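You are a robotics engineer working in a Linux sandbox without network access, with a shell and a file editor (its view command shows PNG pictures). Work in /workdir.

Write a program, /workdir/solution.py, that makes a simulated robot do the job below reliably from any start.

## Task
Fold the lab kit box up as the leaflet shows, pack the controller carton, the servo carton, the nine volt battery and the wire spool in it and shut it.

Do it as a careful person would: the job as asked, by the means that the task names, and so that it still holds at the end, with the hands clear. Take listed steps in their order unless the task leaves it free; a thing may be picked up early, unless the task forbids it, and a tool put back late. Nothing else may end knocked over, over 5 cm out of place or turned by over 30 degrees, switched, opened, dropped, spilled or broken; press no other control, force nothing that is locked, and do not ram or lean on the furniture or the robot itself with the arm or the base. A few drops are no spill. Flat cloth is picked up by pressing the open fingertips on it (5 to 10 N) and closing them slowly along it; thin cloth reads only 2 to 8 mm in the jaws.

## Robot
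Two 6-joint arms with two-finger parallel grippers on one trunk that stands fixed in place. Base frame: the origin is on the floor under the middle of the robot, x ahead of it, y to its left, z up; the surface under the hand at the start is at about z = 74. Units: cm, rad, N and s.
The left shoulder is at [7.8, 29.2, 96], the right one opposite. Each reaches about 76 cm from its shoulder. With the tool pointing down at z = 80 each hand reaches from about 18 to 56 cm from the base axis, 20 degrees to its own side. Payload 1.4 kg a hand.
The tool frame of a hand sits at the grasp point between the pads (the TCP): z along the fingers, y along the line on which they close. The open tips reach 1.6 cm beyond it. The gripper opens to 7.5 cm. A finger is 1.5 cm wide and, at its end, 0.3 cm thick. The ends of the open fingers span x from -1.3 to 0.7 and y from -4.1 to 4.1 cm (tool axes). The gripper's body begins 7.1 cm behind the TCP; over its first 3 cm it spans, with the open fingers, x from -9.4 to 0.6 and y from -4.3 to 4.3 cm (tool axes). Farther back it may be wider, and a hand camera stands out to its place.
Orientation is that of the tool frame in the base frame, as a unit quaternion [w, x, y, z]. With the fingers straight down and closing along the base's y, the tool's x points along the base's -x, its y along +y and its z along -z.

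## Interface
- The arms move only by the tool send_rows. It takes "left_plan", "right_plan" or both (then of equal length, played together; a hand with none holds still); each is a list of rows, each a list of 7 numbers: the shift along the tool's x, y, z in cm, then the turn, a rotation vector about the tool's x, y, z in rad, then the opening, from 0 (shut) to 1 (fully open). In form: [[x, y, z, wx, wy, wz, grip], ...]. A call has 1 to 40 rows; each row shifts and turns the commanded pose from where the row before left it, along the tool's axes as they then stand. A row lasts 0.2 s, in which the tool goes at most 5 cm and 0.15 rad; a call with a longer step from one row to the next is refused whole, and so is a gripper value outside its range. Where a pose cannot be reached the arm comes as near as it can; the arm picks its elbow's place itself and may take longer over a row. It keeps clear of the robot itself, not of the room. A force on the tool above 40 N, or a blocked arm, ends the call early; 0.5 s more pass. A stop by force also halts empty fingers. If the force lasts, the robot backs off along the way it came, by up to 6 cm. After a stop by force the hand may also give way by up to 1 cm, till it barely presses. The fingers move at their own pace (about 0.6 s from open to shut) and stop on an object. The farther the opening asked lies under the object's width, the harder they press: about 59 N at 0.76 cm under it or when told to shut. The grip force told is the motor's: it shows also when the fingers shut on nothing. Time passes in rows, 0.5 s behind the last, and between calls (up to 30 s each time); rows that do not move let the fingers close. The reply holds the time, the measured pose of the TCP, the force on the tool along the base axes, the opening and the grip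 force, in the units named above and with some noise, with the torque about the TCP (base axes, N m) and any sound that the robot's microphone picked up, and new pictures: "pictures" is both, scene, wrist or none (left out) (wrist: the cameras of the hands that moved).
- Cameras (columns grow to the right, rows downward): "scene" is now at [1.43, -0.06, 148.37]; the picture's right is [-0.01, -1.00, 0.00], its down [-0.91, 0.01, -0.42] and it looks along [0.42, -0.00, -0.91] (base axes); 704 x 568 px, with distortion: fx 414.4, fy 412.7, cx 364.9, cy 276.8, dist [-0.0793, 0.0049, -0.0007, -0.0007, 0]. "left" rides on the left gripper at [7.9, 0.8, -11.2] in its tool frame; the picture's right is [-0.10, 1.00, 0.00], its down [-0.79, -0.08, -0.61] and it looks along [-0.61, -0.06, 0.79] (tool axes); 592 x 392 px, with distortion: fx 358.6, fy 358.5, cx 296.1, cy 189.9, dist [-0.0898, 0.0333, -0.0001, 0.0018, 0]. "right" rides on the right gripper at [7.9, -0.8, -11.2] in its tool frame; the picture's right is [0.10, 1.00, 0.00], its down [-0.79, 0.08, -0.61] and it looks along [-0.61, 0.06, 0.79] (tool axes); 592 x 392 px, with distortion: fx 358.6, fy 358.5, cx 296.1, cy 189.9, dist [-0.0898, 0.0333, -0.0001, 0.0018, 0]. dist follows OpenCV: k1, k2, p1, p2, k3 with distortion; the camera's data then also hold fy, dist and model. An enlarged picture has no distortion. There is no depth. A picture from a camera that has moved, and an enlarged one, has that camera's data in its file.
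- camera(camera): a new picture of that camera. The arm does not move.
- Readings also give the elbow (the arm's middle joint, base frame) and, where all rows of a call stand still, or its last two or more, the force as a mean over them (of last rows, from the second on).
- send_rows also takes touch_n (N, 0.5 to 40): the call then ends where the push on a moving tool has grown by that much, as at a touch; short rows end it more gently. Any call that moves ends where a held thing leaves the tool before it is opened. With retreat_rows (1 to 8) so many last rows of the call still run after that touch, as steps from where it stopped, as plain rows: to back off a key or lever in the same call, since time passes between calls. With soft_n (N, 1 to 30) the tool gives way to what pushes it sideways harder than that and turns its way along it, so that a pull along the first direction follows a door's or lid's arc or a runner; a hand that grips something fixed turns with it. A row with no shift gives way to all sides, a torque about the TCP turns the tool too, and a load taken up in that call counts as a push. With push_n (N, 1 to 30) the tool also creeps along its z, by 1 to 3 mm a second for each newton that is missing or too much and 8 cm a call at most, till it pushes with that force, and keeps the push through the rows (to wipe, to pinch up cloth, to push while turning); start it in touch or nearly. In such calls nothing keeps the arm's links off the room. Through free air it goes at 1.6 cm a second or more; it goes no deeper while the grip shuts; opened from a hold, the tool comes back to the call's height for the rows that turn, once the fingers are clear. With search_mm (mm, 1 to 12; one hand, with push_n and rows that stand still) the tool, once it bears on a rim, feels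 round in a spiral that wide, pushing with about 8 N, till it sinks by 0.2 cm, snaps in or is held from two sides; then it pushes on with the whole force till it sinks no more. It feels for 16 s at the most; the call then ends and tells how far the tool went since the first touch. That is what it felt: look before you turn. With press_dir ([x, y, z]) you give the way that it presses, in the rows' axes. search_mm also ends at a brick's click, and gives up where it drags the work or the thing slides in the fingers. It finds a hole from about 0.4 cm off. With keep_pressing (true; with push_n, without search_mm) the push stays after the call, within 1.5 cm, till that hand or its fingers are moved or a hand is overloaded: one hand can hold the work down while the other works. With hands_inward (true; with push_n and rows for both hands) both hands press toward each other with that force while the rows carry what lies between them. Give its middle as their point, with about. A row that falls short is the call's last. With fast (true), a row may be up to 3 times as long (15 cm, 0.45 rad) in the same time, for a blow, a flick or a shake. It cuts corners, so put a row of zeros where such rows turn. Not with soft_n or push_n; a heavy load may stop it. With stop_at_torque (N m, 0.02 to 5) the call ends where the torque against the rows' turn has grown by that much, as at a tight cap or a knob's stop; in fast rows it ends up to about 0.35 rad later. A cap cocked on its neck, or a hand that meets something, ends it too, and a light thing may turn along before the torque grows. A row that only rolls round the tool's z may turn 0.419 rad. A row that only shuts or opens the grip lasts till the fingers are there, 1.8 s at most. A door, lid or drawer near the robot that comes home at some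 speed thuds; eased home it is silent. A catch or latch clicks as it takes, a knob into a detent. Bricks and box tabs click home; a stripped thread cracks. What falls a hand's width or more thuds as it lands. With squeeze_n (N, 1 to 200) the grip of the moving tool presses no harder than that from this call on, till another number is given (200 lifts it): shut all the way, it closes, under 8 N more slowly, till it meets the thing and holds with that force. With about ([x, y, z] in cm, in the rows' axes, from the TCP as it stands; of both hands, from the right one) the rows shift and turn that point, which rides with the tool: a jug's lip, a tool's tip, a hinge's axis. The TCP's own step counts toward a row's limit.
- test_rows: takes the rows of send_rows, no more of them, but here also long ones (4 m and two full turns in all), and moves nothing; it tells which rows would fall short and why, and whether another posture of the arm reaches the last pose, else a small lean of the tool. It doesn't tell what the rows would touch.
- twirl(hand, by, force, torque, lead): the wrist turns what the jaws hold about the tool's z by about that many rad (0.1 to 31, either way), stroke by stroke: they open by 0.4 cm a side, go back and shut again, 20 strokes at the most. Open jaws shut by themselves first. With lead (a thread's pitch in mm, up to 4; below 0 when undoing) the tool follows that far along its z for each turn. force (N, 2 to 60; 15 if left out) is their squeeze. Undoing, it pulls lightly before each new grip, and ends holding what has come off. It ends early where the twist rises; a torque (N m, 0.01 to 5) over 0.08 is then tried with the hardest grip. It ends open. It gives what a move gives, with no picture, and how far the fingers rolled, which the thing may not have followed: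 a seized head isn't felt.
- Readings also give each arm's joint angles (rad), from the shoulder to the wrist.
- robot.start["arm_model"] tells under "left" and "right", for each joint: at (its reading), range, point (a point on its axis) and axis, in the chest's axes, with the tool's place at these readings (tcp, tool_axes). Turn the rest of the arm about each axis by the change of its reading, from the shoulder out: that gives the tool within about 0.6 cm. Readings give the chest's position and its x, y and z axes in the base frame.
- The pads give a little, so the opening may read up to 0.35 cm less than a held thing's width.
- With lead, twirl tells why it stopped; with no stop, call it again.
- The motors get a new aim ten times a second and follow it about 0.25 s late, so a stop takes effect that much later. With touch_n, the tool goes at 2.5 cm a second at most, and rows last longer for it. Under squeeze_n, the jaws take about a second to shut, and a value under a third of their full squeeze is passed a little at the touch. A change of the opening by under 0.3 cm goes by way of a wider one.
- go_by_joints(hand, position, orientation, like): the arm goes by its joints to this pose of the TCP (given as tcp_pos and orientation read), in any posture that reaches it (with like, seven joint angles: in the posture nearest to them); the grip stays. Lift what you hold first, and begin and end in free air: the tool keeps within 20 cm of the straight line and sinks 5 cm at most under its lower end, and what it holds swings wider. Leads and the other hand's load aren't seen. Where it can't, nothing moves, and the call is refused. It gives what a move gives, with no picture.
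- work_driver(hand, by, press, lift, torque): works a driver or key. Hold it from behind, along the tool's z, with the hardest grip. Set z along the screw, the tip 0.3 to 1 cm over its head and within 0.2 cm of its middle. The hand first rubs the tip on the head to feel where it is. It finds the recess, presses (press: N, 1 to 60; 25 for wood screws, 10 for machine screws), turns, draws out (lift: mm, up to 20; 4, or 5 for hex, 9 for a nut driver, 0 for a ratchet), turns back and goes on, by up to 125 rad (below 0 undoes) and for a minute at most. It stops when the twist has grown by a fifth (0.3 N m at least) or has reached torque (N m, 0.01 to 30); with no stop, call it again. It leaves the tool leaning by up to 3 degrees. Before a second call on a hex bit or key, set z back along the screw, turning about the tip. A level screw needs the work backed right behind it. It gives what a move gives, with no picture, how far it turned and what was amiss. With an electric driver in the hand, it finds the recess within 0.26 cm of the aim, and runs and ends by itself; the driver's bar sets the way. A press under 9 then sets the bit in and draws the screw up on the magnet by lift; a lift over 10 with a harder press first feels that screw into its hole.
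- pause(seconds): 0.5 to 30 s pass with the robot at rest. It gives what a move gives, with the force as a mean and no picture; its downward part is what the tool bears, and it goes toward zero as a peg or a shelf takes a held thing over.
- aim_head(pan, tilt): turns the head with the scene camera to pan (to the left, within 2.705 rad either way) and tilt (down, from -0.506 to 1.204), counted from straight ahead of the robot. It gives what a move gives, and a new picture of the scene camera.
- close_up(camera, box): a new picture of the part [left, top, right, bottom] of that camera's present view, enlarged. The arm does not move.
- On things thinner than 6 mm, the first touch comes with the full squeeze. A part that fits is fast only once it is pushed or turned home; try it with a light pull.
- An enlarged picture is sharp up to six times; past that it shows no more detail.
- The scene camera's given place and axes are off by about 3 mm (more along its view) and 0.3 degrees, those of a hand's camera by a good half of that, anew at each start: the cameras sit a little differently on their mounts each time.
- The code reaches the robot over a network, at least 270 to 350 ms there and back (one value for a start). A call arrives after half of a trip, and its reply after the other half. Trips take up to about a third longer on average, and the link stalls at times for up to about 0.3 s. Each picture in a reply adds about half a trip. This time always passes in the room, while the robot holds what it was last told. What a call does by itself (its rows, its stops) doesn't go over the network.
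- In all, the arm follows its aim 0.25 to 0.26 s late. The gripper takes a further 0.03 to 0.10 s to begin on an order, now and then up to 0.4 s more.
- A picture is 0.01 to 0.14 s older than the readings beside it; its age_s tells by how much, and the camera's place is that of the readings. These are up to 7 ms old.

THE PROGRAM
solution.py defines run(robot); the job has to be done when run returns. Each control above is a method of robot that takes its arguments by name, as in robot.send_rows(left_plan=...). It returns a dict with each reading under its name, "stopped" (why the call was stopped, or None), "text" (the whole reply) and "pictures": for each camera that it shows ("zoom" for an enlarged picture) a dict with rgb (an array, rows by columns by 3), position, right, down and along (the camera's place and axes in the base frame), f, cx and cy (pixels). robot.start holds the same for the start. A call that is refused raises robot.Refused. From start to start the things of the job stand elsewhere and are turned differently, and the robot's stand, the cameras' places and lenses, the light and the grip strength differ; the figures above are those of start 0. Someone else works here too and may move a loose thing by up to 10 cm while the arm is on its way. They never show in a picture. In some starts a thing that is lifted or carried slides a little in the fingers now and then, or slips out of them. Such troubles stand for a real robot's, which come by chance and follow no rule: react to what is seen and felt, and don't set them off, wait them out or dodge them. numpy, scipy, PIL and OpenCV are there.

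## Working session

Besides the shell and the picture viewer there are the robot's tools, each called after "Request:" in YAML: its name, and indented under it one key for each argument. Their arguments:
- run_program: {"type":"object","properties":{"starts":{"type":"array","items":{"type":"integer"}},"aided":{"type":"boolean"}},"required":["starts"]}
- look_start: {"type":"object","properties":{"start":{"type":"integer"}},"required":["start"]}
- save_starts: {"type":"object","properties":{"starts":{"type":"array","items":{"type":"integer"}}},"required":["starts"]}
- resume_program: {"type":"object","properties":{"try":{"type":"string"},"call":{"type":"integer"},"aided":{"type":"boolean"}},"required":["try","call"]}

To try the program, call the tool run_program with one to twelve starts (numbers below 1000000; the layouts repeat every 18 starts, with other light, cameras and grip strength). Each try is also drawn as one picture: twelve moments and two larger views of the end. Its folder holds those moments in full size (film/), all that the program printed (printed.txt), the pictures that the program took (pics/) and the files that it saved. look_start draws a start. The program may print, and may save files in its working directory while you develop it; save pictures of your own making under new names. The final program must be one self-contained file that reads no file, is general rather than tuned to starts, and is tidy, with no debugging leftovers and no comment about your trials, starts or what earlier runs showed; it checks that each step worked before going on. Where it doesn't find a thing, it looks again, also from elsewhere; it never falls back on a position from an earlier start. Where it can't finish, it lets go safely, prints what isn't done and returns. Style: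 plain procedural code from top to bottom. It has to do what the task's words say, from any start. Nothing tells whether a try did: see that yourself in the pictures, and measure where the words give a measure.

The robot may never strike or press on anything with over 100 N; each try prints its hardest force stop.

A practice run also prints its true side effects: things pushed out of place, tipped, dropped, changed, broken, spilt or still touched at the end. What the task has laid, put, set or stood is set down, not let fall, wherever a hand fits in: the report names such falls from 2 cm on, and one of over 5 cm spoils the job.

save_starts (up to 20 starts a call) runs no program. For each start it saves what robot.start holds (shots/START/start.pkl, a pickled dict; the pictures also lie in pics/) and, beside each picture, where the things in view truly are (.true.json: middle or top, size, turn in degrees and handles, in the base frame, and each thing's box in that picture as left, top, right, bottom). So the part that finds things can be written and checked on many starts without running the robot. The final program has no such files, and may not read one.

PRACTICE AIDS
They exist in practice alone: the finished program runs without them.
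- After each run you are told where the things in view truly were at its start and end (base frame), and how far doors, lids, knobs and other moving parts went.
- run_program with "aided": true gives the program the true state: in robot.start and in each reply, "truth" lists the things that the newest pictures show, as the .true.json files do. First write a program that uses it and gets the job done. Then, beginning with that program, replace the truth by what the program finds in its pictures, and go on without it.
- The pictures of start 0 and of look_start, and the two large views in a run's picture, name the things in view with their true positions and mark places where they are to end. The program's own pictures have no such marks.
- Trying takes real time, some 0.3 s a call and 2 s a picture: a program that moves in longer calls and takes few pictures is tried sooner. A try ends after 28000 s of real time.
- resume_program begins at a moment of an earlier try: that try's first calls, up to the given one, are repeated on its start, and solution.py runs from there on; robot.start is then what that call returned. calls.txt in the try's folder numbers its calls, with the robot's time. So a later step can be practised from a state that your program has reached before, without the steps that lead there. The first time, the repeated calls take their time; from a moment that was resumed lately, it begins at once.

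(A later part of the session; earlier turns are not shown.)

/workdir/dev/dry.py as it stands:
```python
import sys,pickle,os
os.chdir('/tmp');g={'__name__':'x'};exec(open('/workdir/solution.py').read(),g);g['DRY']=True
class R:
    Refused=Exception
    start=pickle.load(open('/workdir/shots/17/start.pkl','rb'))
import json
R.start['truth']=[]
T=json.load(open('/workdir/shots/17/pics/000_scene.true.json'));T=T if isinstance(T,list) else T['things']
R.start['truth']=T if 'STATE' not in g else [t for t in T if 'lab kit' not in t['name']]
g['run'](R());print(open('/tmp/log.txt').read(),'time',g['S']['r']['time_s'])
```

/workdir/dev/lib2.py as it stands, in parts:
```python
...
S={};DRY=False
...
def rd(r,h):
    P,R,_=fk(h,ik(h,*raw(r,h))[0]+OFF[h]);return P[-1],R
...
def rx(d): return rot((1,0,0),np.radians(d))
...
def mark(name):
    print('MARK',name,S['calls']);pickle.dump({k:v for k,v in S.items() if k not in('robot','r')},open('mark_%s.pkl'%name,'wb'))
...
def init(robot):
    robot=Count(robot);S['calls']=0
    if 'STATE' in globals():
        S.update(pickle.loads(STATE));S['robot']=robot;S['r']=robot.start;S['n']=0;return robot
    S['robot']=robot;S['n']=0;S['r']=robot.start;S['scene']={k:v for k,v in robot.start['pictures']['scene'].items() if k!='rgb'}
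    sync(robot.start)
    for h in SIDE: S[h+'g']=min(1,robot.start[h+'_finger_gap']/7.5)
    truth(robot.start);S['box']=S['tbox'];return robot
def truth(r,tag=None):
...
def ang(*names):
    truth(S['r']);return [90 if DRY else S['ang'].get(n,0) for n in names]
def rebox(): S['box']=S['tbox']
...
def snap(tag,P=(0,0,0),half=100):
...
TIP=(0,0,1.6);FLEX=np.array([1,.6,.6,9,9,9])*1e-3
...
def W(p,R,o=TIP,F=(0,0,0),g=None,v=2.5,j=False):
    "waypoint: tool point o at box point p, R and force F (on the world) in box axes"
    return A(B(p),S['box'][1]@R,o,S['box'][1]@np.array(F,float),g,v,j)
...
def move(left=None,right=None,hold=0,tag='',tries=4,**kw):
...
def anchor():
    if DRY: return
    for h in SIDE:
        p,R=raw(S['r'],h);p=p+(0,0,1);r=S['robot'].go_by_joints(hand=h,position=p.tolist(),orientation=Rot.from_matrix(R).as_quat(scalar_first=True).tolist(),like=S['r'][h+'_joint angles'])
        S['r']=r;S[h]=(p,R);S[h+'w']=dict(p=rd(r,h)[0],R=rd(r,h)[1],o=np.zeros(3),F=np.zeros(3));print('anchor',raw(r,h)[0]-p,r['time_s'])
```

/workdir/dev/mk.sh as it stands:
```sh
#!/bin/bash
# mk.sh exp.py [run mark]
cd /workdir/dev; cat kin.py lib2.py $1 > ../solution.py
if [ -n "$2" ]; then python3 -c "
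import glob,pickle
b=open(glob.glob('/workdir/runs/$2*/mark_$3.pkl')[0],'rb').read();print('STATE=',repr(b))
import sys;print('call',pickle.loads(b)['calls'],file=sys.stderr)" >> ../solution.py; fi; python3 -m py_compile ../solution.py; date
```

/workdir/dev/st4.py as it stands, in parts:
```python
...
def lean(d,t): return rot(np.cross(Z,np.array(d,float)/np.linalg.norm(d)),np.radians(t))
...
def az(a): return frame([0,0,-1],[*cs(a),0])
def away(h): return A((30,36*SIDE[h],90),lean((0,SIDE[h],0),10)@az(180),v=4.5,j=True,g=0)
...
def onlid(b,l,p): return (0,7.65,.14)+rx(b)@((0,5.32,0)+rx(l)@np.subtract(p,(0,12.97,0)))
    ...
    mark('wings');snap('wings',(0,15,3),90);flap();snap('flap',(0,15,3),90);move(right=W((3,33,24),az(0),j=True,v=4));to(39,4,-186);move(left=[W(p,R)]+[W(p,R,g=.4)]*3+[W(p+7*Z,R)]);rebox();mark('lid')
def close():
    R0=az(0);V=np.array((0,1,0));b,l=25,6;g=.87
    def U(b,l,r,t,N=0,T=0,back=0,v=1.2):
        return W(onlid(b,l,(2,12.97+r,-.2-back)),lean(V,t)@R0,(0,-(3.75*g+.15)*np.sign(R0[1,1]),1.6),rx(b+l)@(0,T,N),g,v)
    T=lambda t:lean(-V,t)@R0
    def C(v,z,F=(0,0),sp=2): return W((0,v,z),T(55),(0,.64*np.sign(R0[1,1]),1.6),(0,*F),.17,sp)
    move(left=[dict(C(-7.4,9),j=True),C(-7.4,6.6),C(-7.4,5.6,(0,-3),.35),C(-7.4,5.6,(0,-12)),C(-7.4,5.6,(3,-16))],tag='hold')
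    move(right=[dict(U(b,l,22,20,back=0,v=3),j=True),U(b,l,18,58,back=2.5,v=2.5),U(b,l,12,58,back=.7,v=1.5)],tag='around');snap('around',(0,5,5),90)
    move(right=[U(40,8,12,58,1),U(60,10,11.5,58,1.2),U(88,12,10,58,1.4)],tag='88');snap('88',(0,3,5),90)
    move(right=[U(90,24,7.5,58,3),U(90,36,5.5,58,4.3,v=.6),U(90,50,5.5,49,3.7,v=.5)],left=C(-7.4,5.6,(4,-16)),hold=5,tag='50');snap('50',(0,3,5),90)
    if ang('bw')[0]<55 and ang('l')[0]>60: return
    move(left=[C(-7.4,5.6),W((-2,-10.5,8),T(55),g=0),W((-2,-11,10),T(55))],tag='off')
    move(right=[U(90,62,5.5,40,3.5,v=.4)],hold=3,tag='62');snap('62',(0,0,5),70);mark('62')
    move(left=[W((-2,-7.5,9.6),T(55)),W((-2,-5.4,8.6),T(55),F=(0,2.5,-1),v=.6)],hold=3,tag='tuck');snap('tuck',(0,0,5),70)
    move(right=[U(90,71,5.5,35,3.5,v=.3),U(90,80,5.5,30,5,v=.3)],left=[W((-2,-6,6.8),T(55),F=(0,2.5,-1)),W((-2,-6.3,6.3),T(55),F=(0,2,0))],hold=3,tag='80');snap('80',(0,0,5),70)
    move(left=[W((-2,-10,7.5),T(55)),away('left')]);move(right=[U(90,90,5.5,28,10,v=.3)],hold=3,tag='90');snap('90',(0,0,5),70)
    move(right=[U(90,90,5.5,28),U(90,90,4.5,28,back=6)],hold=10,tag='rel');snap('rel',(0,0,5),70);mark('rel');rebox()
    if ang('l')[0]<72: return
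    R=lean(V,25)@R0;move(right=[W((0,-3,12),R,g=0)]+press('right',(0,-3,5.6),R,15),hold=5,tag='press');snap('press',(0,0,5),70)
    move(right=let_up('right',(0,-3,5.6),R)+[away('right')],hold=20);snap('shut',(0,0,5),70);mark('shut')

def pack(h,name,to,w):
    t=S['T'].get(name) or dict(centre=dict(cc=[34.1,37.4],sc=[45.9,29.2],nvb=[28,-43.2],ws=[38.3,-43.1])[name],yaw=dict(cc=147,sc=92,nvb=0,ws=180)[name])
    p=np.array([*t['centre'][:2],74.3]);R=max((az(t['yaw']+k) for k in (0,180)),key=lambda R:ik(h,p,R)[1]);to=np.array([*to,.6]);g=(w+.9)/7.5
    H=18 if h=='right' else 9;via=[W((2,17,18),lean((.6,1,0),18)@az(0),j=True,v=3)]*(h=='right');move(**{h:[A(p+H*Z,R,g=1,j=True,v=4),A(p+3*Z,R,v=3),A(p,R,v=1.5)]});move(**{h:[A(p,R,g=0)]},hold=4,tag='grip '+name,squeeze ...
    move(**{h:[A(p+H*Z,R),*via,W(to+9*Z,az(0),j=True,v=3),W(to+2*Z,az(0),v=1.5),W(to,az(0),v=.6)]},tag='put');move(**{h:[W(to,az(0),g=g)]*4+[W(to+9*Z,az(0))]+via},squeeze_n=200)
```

View /tmp/a.png

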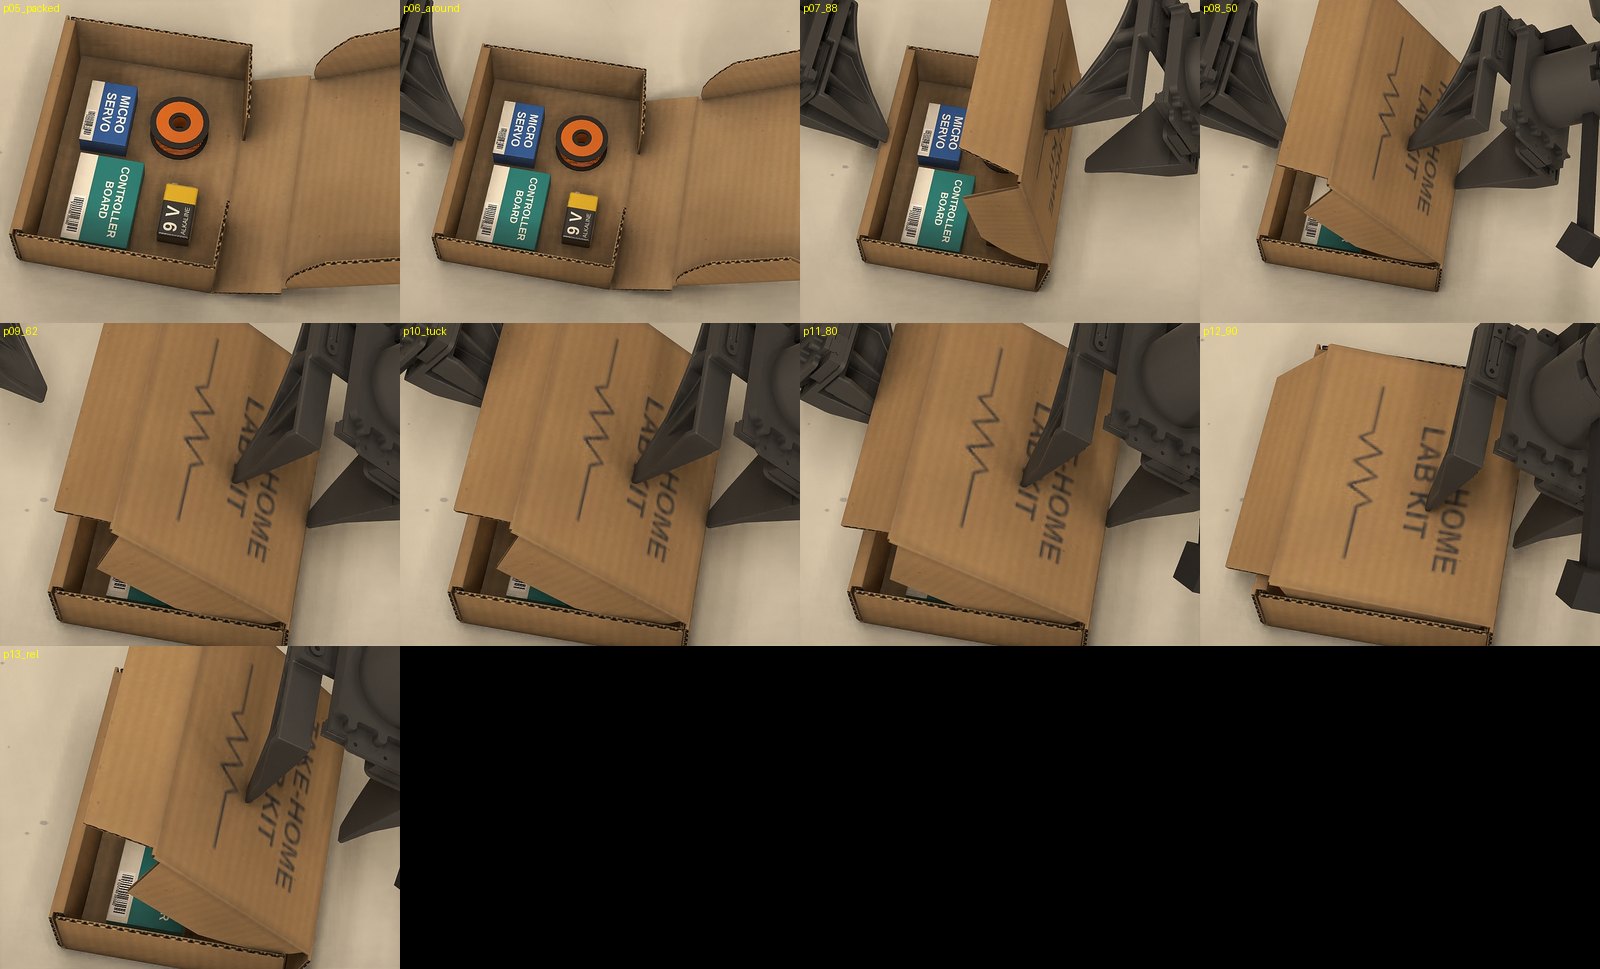

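```bash
cd /workdir/dev; grep -n close_up ../runs/059_start17/calls.txt | cut -c1-80 | sed -n 4,7p; python3 - <<'E'
s=open('st4.py').read()
a=s.index('def close():');b=s.index('def pack(')
s=s[:a]+'''def servo(h,most=3):
    w=S[h+'w'];p,R=rd(S['r'],h);e=w['p']-p-R@w['o']
    if DRY: e=e*0
    return dict(w,F=w['F']+np.clip(2*e,-most,most))
def close():
    R0=az(0);V=np.array((0,1,0));b,l=25,6
    def U(b,l,r,t,N=0,T=0,back=0,v=1.2):
        return W(onlid(b,l,(0,12.97+r,-.3-back)),lean(V,t)@R0,TIP,rx(b+l)@(0,T,N),0,v)
    def C(v,z,t=55,F=(0,0),sp=2): return W((0,v,z),lean(-V,t)@R0,(0,.75*np.sign(R0[1,1]),1.6),(0,*F),.2,sp)
    move(left=[dict(C(-7.4,9),j=True),C(-7.4,6.6),C(-7.4,5.6,55,(0,-3),.35),C(-7.4,5.6,55,(0,-10)),C(-7.4,5.6,55,(2,-12))],tag='hold')
    move(right=[dict(U(b,l,22,20,back=0,v=3),j=True),U(b,l,18,58,back=2.5,v=2.5),U(b,l,13,60,back=.9,v=1.5)],tag='around')
    move(right=[U(40,8,12.5,58,1),U(60,10,12,58,1.2),U(88,12,11,58,1.4)],tag='88')
    move(right=[U(90,24,10.5,55,2.5),U(90,40,10,50,3.3),U(90,61,9.5,42,3.3,v=.8)],hold=3,tag='61');snap('61',(0,0,5),70)
    move(left=[C(-7.3,5.8),C(-6.7,6.1,40,sp=.4),C(-6.55,5.5,25,(1,0),sp=.4),C(-6.55,4.9,12,(2,0),sp=.4)],hold=3,tag='horn');snap('horn',(0,0,5),70)
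    move(right=[U(90,69,9.5,38,4,v=.4),U(90,77,9.5,35,4.5,v=.4)],left=[C(-6.55,4.9,15,(2,0)),C(-6.5,5.1,27,(2,0))],hold=3,tag='77');snap('77',(0,0,5),70)
    move(left=[C(-7.2,6.3,35,sp=.5),C(-9.5,8.5,40,sp=1),away('left')],tag='out');snap('out',(0,0,5),70)
    move(right=[U(90,90,10,30,7,v=.3)],hold=3,tag='90');snap('90',(0,0,5),70)
    move(right=[U(90,90,10,30,15)],hold=10,tag='15N')
    move(right=[U(90,90,10,30),U(90,90,7,30,back=9)],hold=10,tag='rel');snap('rel',(0,0,5),70)
    move(right=[away('right')],hold=30);snap('shut',(0,0,5),70);mark('shut')
'''+s[b:]
open('st4.py','w').write(s)
E
cat > /tmp/r2.py <<'E'
def run(robot):
    robot=init(robot);truth(robot.start,'start');rebox();S['leftg']=0;S['rightg']=.76
    anchor();rebox()
    if min(ang('llw','rlw','lf'))<50: return
    close()
E
cat st4.py /tmp/r2.py > e26.py; ./mk.sh e26.py 059 lid; python3 dry.py | awk '!s[$1 $2 $3 $4]++' | grep -v MARK | head -20
```

```text
140:140 458.9 s close_up
162:162 547.9 s close_up
164:164 553.0 s close_up
181:181 624.4 s close_up
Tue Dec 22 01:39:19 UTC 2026
NEAR horn 4.8 (3)
NEAR 77 4.7 (1)
NEAR out 5.3 (0)
 time 47.70000000000001call 190
```

```bash
cd /workdir; ls; ls dev; ls runs | tail -20; wc -l dev/*.py
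```

```text
__pycache__
dev
pics
runs
shots
solution.py
start0
cal0.py
dry.py
e1.py
e10.py
e11.py
e12.py
e13.py
e14.py
e15.py
e16.py
e17.py
e18.py
e19.py
e2.py
e20.py
e21.py
e22.py
e23.py
e24.py
e25.py
e26.py
e27.py
e28.py
e29.py
e3.py
e4.py
e5.py
e6.py
e7.py
e8.py
e9.py
kin.py
kin0.py
lib0.py
lib1.py
lib2.py
log.txt
mk.sh
mont.py
pl.py
res.sh
s1.py
st1.py
st2.py
st3.py
st4.py
t.py
vis0.py
040_start17
041_start17
042_start17
043_start17
044_start17
045_start17
046_start17
047_start17
048_start17
049_start17
050_start17
051_start17
052_start17
053_start17
054_start17
055_start17
056_start17
057_start17
058_start17
059_start17
    18 dev/cal0.py
    10 dev/dry.py
    19 dev/e1.py
    41 dev/e10.py
    80 dev/e11.py
    90 dev/e12.py
    71 dev/e13.py
    64 dev/e14.py
    75 dev/e15.py
    86 dev/e16.py
   126 dev/e17.py
   122 dev/e18.py
   121 dev/e19.py
    22 dev/e2.py
   120 dev/e20.py
   135 dev/e21.py
   110 dev/e22.py
   144 dev/e23.py
   137 dev/e24.py
   137 dev/e25.py
   134 dev/e26.py
   132 dev/e27.py
   132 dev/e28.py
   129 dev/e29.py
    20 dev/e3.py
    17 dev/e4.py
    31 dev/e5.py
    12 dev/e6.py
    23 dev/e7.py
    21 dev/e8.py
    21 dev/e9.py
    29 dev/kin.py
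    16 dev/kin0.py
    45 dev/lib0.py
   112 dev/lib1.py
   170 dev/lib2.py
    13 dev/mont.py
    37 dev/pl.py
    13 dev/s1.py
    60 dev/st1.py
   104 dev/st2.py
    95 dev/st3.py
   129 dev/st4.py
     5 dev/t.py
    65 dev/vis0.py
  3293 total
```

```bash
cd /workdir/dev; cat kin.py; cat lib2.py
```

```text
import numpy as np
from scipy.spatial.transform import Rotation as Rot
SIDE={'left':1,'right':-1}
LIM=np.array([[-2.58,3.02],[-1.536,2.06],[0.035,3.054],[-1.536,1.536],[0.035,3.107],[-2.06,2.06]])
def rot(axis,a):
    x,y,z=axis;c,s=np.cos(a),np.sin(a);C=1-c
    return np.array([[c+x*x*C,x*y*C-z*s,x*z*C+y*s],[x*y*C+z*s,c+y*y*C,y*z*C-x*s],[x*z*C-y*s,y*z*C+x*s,c+z*z*C]])
def fk(h,q):
    "points base, shoulder, elbow, j4, wrist, tcp; tool axes; joint axes"
    s=SIDE[h];b=np.array([6,30.*s,96]);R=rot((0,0,-s),q[0]);n=R[:,1].copy()
    sh=b+R@[2,0,0];R=R@rot((0,1,0),q[1]);el=sh+R@[0,0,26.4]
    R=R@rot((0,1,0),q[2]-np.pi/2);j4=el+R@[24.5,0,6]
    R=R@rot((0,1,0),q[3]-np.pi/2);w=j4+R@[0,0,-7.4];a5=s*R[:,0]
    R=R@rot((s,0,0),q[4]-np.pi/2);a6=s*R[:,2];R=R@rot((0,0,s),q[5])
    R=R@np.diag([-1.,1,-1])
    return np.array([b,sh,el,j4,w,w+R@[4.4,0,16.63]]),R,np.array([[0,0,-s],n,n,n,a5,a6])
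def ik(h,p,R):
    "joint angles and margin to the nearest joint limit (rad)"
    s=SIDE[h];w=p-R@[4.4,0,16.63]-[6,30.*s,96]
    yaw=np.arctan2(w[1],w[0]);M=rot((0,0,1),-yaw)@R@np.diag([-1.,1,-1])
    pitch=np.arctan2(M[0,2],M[2,2]);b=np.arcsin(np.clip(-M[1,2],-1,1));roll=np.arctan2(M[1,0],M[1,1])
    r=np.hypot(w[0],w[1])-2+7.4*np.sin(pitch);z=w[2]+7.4*np.cos(pitch)
    d=np.hypot(r,z);L=np.hypot(24.5,6)
    c=(d*d-26.4**2-L*L)/(2*26.4*L);bend=np.arccos(np.clip(c,-1,1))
    q2=np.arctan2(r,z)-np.arctan2(L*np.sin(bend),26.4+L*np.cos(bend))
    q3=bend-np.arctan2(24.5,6)+np.pi/2
    q=np.array([-s*yaw,q2,q3,pitch-q2-q3+np.pi*1.5-np.pi/2,np.pi/2+s*b,s*roll])
    m=min((q-LIM[:,0]).min(),(LIM[:,1]-q).min(),bend-0.25)
    return q,(m if abs(c)<1 else -0.25-(abs(c)-1))
import time, pickle
from PIL import Image
np.set_printoptions(precision=2,suppress=True,linewidth=200)
S={};DRY=False
LOG=open('log.txt','w')
def print(*a):
    LOG.write(' '.join(str(x) for x in a)+'\n');LOG.flush()
OFF={'left':np.radians([-0.05,0.44,-0.49,0.36,-0.26,-3.56]),'right':np.radians([0.4,-0.83,1.44,-1.41,1.01,1.23])}
def raw(r,h):
    return np.array(r[h+'_tcp_pos'],float), Rot.from_quat(r[h+'_orientation'],scalar_first=True).as_matrix()
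def rd(r,h):
    P,R,_=fk(h,ik(h,*raw(r,h))[0]+OFF[h]);return P[-1],R
def frame(z,x):
    z=np.array(z,float);z/=np.linalg.norm(z);x=np.array(x,float);x=x-z*(x@z);x/=np.linalg.norm(x)
    return np.c_[x,np.cross(z,x),z]
DOWN=frame([0,0,-1],[-1,0,0])
def rz(d): return rot((0,0,1),np.radians(d))
def ry(d): return rot((0,1,0),np.radians(d))
def rx(d): return rot((1,0,0),np.radians(d))
def cs(d): return np.cos(np.radians(d)),np.sin(np.radians(d))
def proj(p,P):
    d=np.asarray(P,float)-p['position'];z=d@p['along'];x=d@p['right']/z;y=d@p['down']/z
    if 'dist' in p:
        k1,k2,p1,p2,k3=p['dist'];r2=x*x+y*y;k=1+k1*r2+k2*r2*r2
        x,y=x*k+2*p1*x*y+p2*(r2+2*x*x),y*k+p1*(r2+2*y*y)+2*p2*x*y
    return np.stack([p['f']*x+p['cx'],p.get('fy',p['f'])*y+p['cy']],-1)
class Count:
    def __init__(s,r): s.r=r;s.start=r.start;s.Refused=r.Refused
    def __getattr__(s,k):
        def f(**kw):
            S['calls']+=1;return getattr(s.r,k)(**kw)
        return f
def mark(name):
    print('MARK',name,S['calls']);pickle.dump({k:v for k,v in S.items() if k not in('robot','r')},open('mark_%s.pkl'%name,'wb'))
def sync(r):
    for h in SIDE:
        S[h]=raw(r,h);S[h+'w']=dict(p=rd(r,h)[0],R=rd(r,h)[1],o=np.zeros(3),F=np.zeros(3));S[h+'s']=np.zeros(6)
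def init(robot):
    robot=Count(robot);S['calls']=0
    if 'STATE' in globals():
        S.update(pickle.loads(STATE));S['robot']=robot;S['r']=robot.start;S['n']=0;return robot
    S['robot']=robot;S['n']=0;S['r']=robot.start;S['scene']={k:v for k,v in robot.start['pictures']['scene'].items() if k!='rgb'}
    sync(robot.start)
    for h in SIDE: S[h+'g']=min(1,robot.start[h+'_finger_gap']/7.5)
    truth(robot.start);S['box']=S['tbox'];return robot
def truth(r,tag=None):
    T={''.join(w[0] for w in t['name'].replace('lab kit box ','').split()):t for t in r.get('truth',[])}
    S.setdefault('ang',{}).update({n:t['now'] for n,t in T.items() if 'now' in t});S.setdefault('T',{}).update(T)
    if 'lkb' in T:
        b=T['lkb'];S['tbox']=(np.array([*b['centre'][:2],74.0]),rz(b['yaw']))
        pose='%s %d %s'%(fm(b['centre']),b['yaw'],b['tilt'] or '');same=pose==S.get('pose');S['pose']=pose if tag else S.get('pose')
        if tag: print(tag,'' if same else pose,' '.join('%s %s'%(n,t['now']) for n,t in T.items() if 'now' in t and abs(t['now']-S.setdefault('shown',{}).get(n,0))>1.1))
        if tag: S['shown'].update({n:t['now'] for n,t in T.items() if 'now' in t and abs(t['now']-S['shown'].get(n,0))>1.1})
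    return T
def ang(*names):
    truth(S['r']);return [90 if DRY else S['ang'].get(n,0) for n in names]
def rebox(): S['box']=S['tbox']
def save(pic,name,r=None):
    Image.fromarray(pic['rgb']).save(name+'.png');pic=dict(pic)
    if r: pic['reply']={k:v for k,v in r.items() if k!='pictures'}
    pickle.dump(pic,open(name+'.pkl','wb'))
def snap(tag,P=(0,0,0),half=100):
    if DRY: return
    robot=S['robot'];S['n']+=1
    if isinstance(P,str):
        r=robot.camera(camera=P);pic=r['pictures'][P]
    else:
        c=proj(S['scene'],B(P))
        r=robot.close_up(camera='scene',box=[int(max(0,c[0]-half)),int(max(0,c[1]-half*.8)),int(min(704,c[0]+half)),int(min(568,c[1]+half*.8))]);pic=r['pictures']['zoom']
    pic['last']={k:v for k,v in S['r'].items() if k!='pictures'}
    save(pic,'p%02d_%s'%(S['n'],tag),r);truth(r,'  [%d %s] t=%.0f'%(S['n'],tag,S['r']['time_s']))
    return r
def B(p): return S['box'][0]+S['box'][1]@np.array(p,float)
def iB(p): return S['box'][1].T@(np.array(p,float)-S['box'][0])

KP=np.array([80,80,80,10,10,10.]);BAND=np.array([5,12,8.5,9,7,6])*1e-3;BIAS=np.array([0,0,-3.5,0,0,0])*1e-3
TIP=(0,0,1.6);FLEX=np.array([1,.6,.6,9,9,9])*1e-3
def A(p,R,o=TIP,F=(0,0,0),g=None,v=2.5,j=False):
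    "waypoint in the base frame"
    return dict(p=np.array(p,float),R=R,o=np.array(o,float),F=np.array(F,float),g=g,v=v,j=j)
def W(p,R,o=TIP,F=(0,0,0),g=None,v=2.5,j=False):
    "waypoint: tool point o at box point p, R and force F (on the world) in box axes"
    return A(B(p),S['box'][1]@R,o,S['box'][1]@np.array(F,float),g,v,j)
def jac(h,q,pt):
    P,R,Ax=fk(h,q);return np.cross(Ax,pt-P[[0,1,2,3,4,4]]).T/100
def qof(h,w): return ik(h,w['p']-w['R']@w['o'],w['R'])
HAND=np.array([[0,0,1,.7],[-1,0,-1.5,1.4],[-2.5,0,-4.5,2.6],[-1,2.7,-8.6,1.6],[-1,-2.7,-8.6,1.6],[-7.8,2.7,-8.6,1.6],[-7.8,-2.7,-8.6,1.6],[-4.4,0,-10,4.2],[-4.4,0,-16.6,4.2],[3,0,-11,2.5],[8.5,0,-12,3]])
def balls(h,q):
    P,R,_=fk(h,q);return np.r_[np.c_[P[-1]+HAND[:,:3]@R.T,HAND[:,3]],[[*(P[3]+f*(P[2]-P[3])),4.2] for f in (0,.25,.5,.75,1)]]
PAD=np.array([2.8,4.3,4.5,3.4,3.4,4,4,2.4,0,0,0,1.6,2.6,.6,2.5,2.5])
def plate(b):
    r=b[:,3]+PAD;m=np.hypot(np.maximum(b[:,0]-15.1,0),np.maximum(b[:,2]-85.2,0))-r
    s=np.hypot(np.hypot(b[:,0]-7,abs(b[:,1])-30),np.maximum(b[:,2]-98,0))-r-3.9
    return min(m.min(),s[:11].min())
def apart(a,b): return (np.linalg.norm(a[:,None,:3]-b[None,:,:3],axis=2)-a[:,None,3]-b[None,:,3]).min()
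def count(h,a,b):
    d=np.linalg.norm(a['p']+a['R']@(b['o']-a['o'])-b['p']);w=Rot.from_matrix(a['R'].T@b['R']).magnitude()
    if b.get('j'):
        qa,qb=qof(h,a)[0],qof(h,b)[0];P=[fk(h,qa+f*(qb-qa)) for f in np.linspace(0,1,9)]
        d=8*max(np.linalg.norm(x[0][-1]-y[0][-1]) for x,y in zip(P,P[1:]));w=8*max(Rot.from_matrix(x[1].T@y[1]).magnitude() for x,y in zip(P,P[1:]))
    return int(max(1,np.ceil(max(d/b.get('v',2.5),w/0.13,np.linalg.norm(b['F']-a['F'])/4)-1e-6)))
def move(left=None,right=None,hold=0,tag='',tries=4,**kw):
    robot=S['robot'];P={h:(v if isinstance(v,list) else [v]) for h,v in (('left',left),('right',right)) if v is not None}
    Qc={h:[] for h in P};Q={h:[] for h in P};K=max(len(v) for v in P.values());rows={h:[] for h in P};seg=[];before={h:S[h+'w'] for h in SIDE};warn=set()
    for k in range(K):
        T={h:v[min(k,len(v)-1)] for h,v in P.items()}
        n=max(count(h,S[h+'w'],T[h]) for h in P);seg+=[k]*n
        for h in P:
            a,b=S[h+'w'],T[h];o=b['o'];p0=a['p']+a['R']@(o-a['o']);w=Rot.from_matrix(a['R'].T@b['R']).as_rotvec();qa=qof(h,a)[0];ql=qa+FLEX*(jac(h,qa,a['p']).T@a['F']);qb=qof(h,b)[0]
            if b.get('g') is not None: S[h+'g']=b['g']
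            for i in range(1,n+1):
                f=i/n;F=a['F']+f*(b['F']-a['F'])
                if b.get('j'): Pc,R,_=fk(h,qa+f*(qb-qa));p=Pc[-1]+R@o
                else: p=p0+f*(b['p']-p0);R=a['R']@Rot.from_rotvec(w*f).as_matrix()
                q,m=ik(h,p-R@o,R)
                Q[h].append(q);tau=jac(h,q,p).T@F;q=q+FLEX*tau
                S[h+'s']=np.clip(S[h+'s']+(q-ql)/0.002,-1,1);ql=q
                qc=q-OFF[h]+BAND*S[h+'s']+BIAS+tau/KP
                Pc,Rc,_=fk(h,qc);Qc[h].append(qc+OFF[h]*0)
                if min(m,ik(h,Pc[-1],Rc)[1])<0 and (h,k) not in warn: print('UNREACH',h,tag,k,i,q,m);warn.add((h,k))
                if (np.linalg.norm(Pc[-1]-p+R@o)>14.5 or Rot.from_matrix(R.T@Rc).magnitude()>.45) and (h,-1) not in warn: print('STRAIN',h,tag,k,fm(Pc[-1]-p+R@o));warn.add((h,-1))
                cp,cR=S[h];wv=Rot.from_matrix(cR.T@Rc).as_rotvec();d=cR.T@(Pc[-1]-cp)
                sc=min(1,0.149/max(1e-9,np.linalg.norm(wv)),4.95/max(1e-9,np.linalg.norm(d)));wv*=sc;d*=sc
                rows[h].append([float(v) for v in (*d,*wv,S[h+'g'])]);S[h]=(cp+cR@d,cR@Rot.from_rotvec(wv).as_matrix())
            S[h+'w']=b
    for h in P: rows[h]+=[[0,0,0,0,0,0,S[h+'g']]]*hold
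    if DRY:
        Bs={h:[balls(h,q) for q in Q.get(h,[qof(h,S[h+'w'])[0]]*len(seg))] for h in SIDE}
        pl=[min(plate(Bs[h][i]) for h in P) for i in range(len(seg))];ap=[apart(a,b) for a,b in zip(*Bs.values())];lo=min(min(b[2:,2]-b[2:,3]) for h in P for b in Bs[h])-74
        Cs={h:[balls(h,q) for q in Qc.get(h,[ik(h,*S[h])[0]]*len(seg))] for h in SIDE};cp=[apart(a,b) for a,b in zip(*Cs.values())]
        if min(cp)<6.5: print('NEAR',tag,'%.1f (%d)'%(min(cp),seg[np.argmin(cp)]))
        if min(pl)<.5 or min(ap)<1.5 or lo<2.3: print('CLEAR',tag,'plate %.1f (%d) apart %.1f (%d) low %.1f'%(min(pl),seg[np.argmin(pl)],min(ap),seg[np.argmin(ap)],lo))
        S['r']['time_s']+=.2*(len(seg)+hold)+.9;S['tbox']=S['box'];return S['r']
    seg+=[K-1]*hold
    for i in range(0,len(seg),40):
        r=robot.send_rows(**{h+'_plan':rows[h][i:i+40] for h in P},**kw);S['r']=r
        for l in r['text'].split('\n'):
            if not any(l.startswith(w) for w in ('time_s','left_','right_','chest','head','left joints','right joints','stops so')): print('   >>',tag,l[:200])
        if 'out of reach' in r['text']: print('ABORT');snap('abort');raise SystemExit
        if 'now the measured one' in r['text']:
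            sync(r)
            if tries==0: return r
            import re
            k=seg[min(len(seg)-1,i+int(re.search(r'in row (\d+)',r['text']).group(1))-1)]
            todo={h:[dict(w,v=w.get('v',2.5)*.8) for w in P[h][min(k,len(P[h])-1):]] if h in P else [dict(before[h],v=1,j=False)] for h in SIDE}
            return move(**todo,hold=hold,tag=tag,tries=tries-1,**kw)
    if tag:
        s=''
        for h in P:
            p,R=rd(r,h);w=S[h+'w'];s+=' %s %s e%s F%s g%.1f'%(h[0],fm(iB(p+R@w['o'])),fm(S['box'][1].T@(p+R@w['o']-w['p'])),fm(S['box'][1].T@r[h+'_wrist_force'],0),r[h+'_finger_gap'])
        truth(r,tag+s+' |')
    else: truth(r)
    return r
def here(h,o=TIP):
    p,R=rd(S['r'],h);return iB(p+R@np.array(o))
D=frame([0,0,-1],[0,-1,0])   # camera toward the box's front; tool y = -u
def park(h): return A((26,42*SIDE[h],96),DOWN,v=4.5,j=True)
def HD(h): return {'left':-1,'right':1}[h]
def press(h,p,R,F):
    return [W(np.add(p,(0,0,1.2)),R,g=0),W(p,R,F=(0,0,-3),v=.35),W(p,R,F=(0,0,-F))]
def tipzoom(h,o,tag,half=49):
    if DRY: return
    s=SIDE[h];c=proj(dict(position=np.array([7.9,.8*s,-11.2]),right=np.array([-.1*s,1,0]),down=np.array([-.79,-.08*s,-.61]),along=np.array([-.61,-.06*s,.79]),f=358.6,cx=296,cy=190),o)
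    r=S['robot'].close_up(camera=h,box=[int(c[0]-half),int(c[1]-half*.66),int(c[0]+half),int(c[1]+half*.66)]);S['n']+=1;save(r['pictures']['zoom'],'p%02d_%s'%(S['n'],tag),r)
def fm(v,n=1): return '('+','.join('%.*f'%(n,x) for x in v)+')'
def anchor():
    if DRY: return
    for h in SIDE:
        p,R=raw(S['r'],h);p=p+(0,0,1);r=S['robot'].go_by_joints(hand=h,position=p.tolist(),orientation=Rot.from_matrix(R).as_quat(scalar_first=True).tolist(),like=S['r'][h+'_joint angles'])
        S['r']=r;S[h]=(p,R);S[h+'w']=dict(p=rd(r,h)[0],R=rd(r,h)[1],o=np.zeros(3),F=np.zeros(3));print('anchor',raw(r,h)[0]-p,r['time_s'])
```

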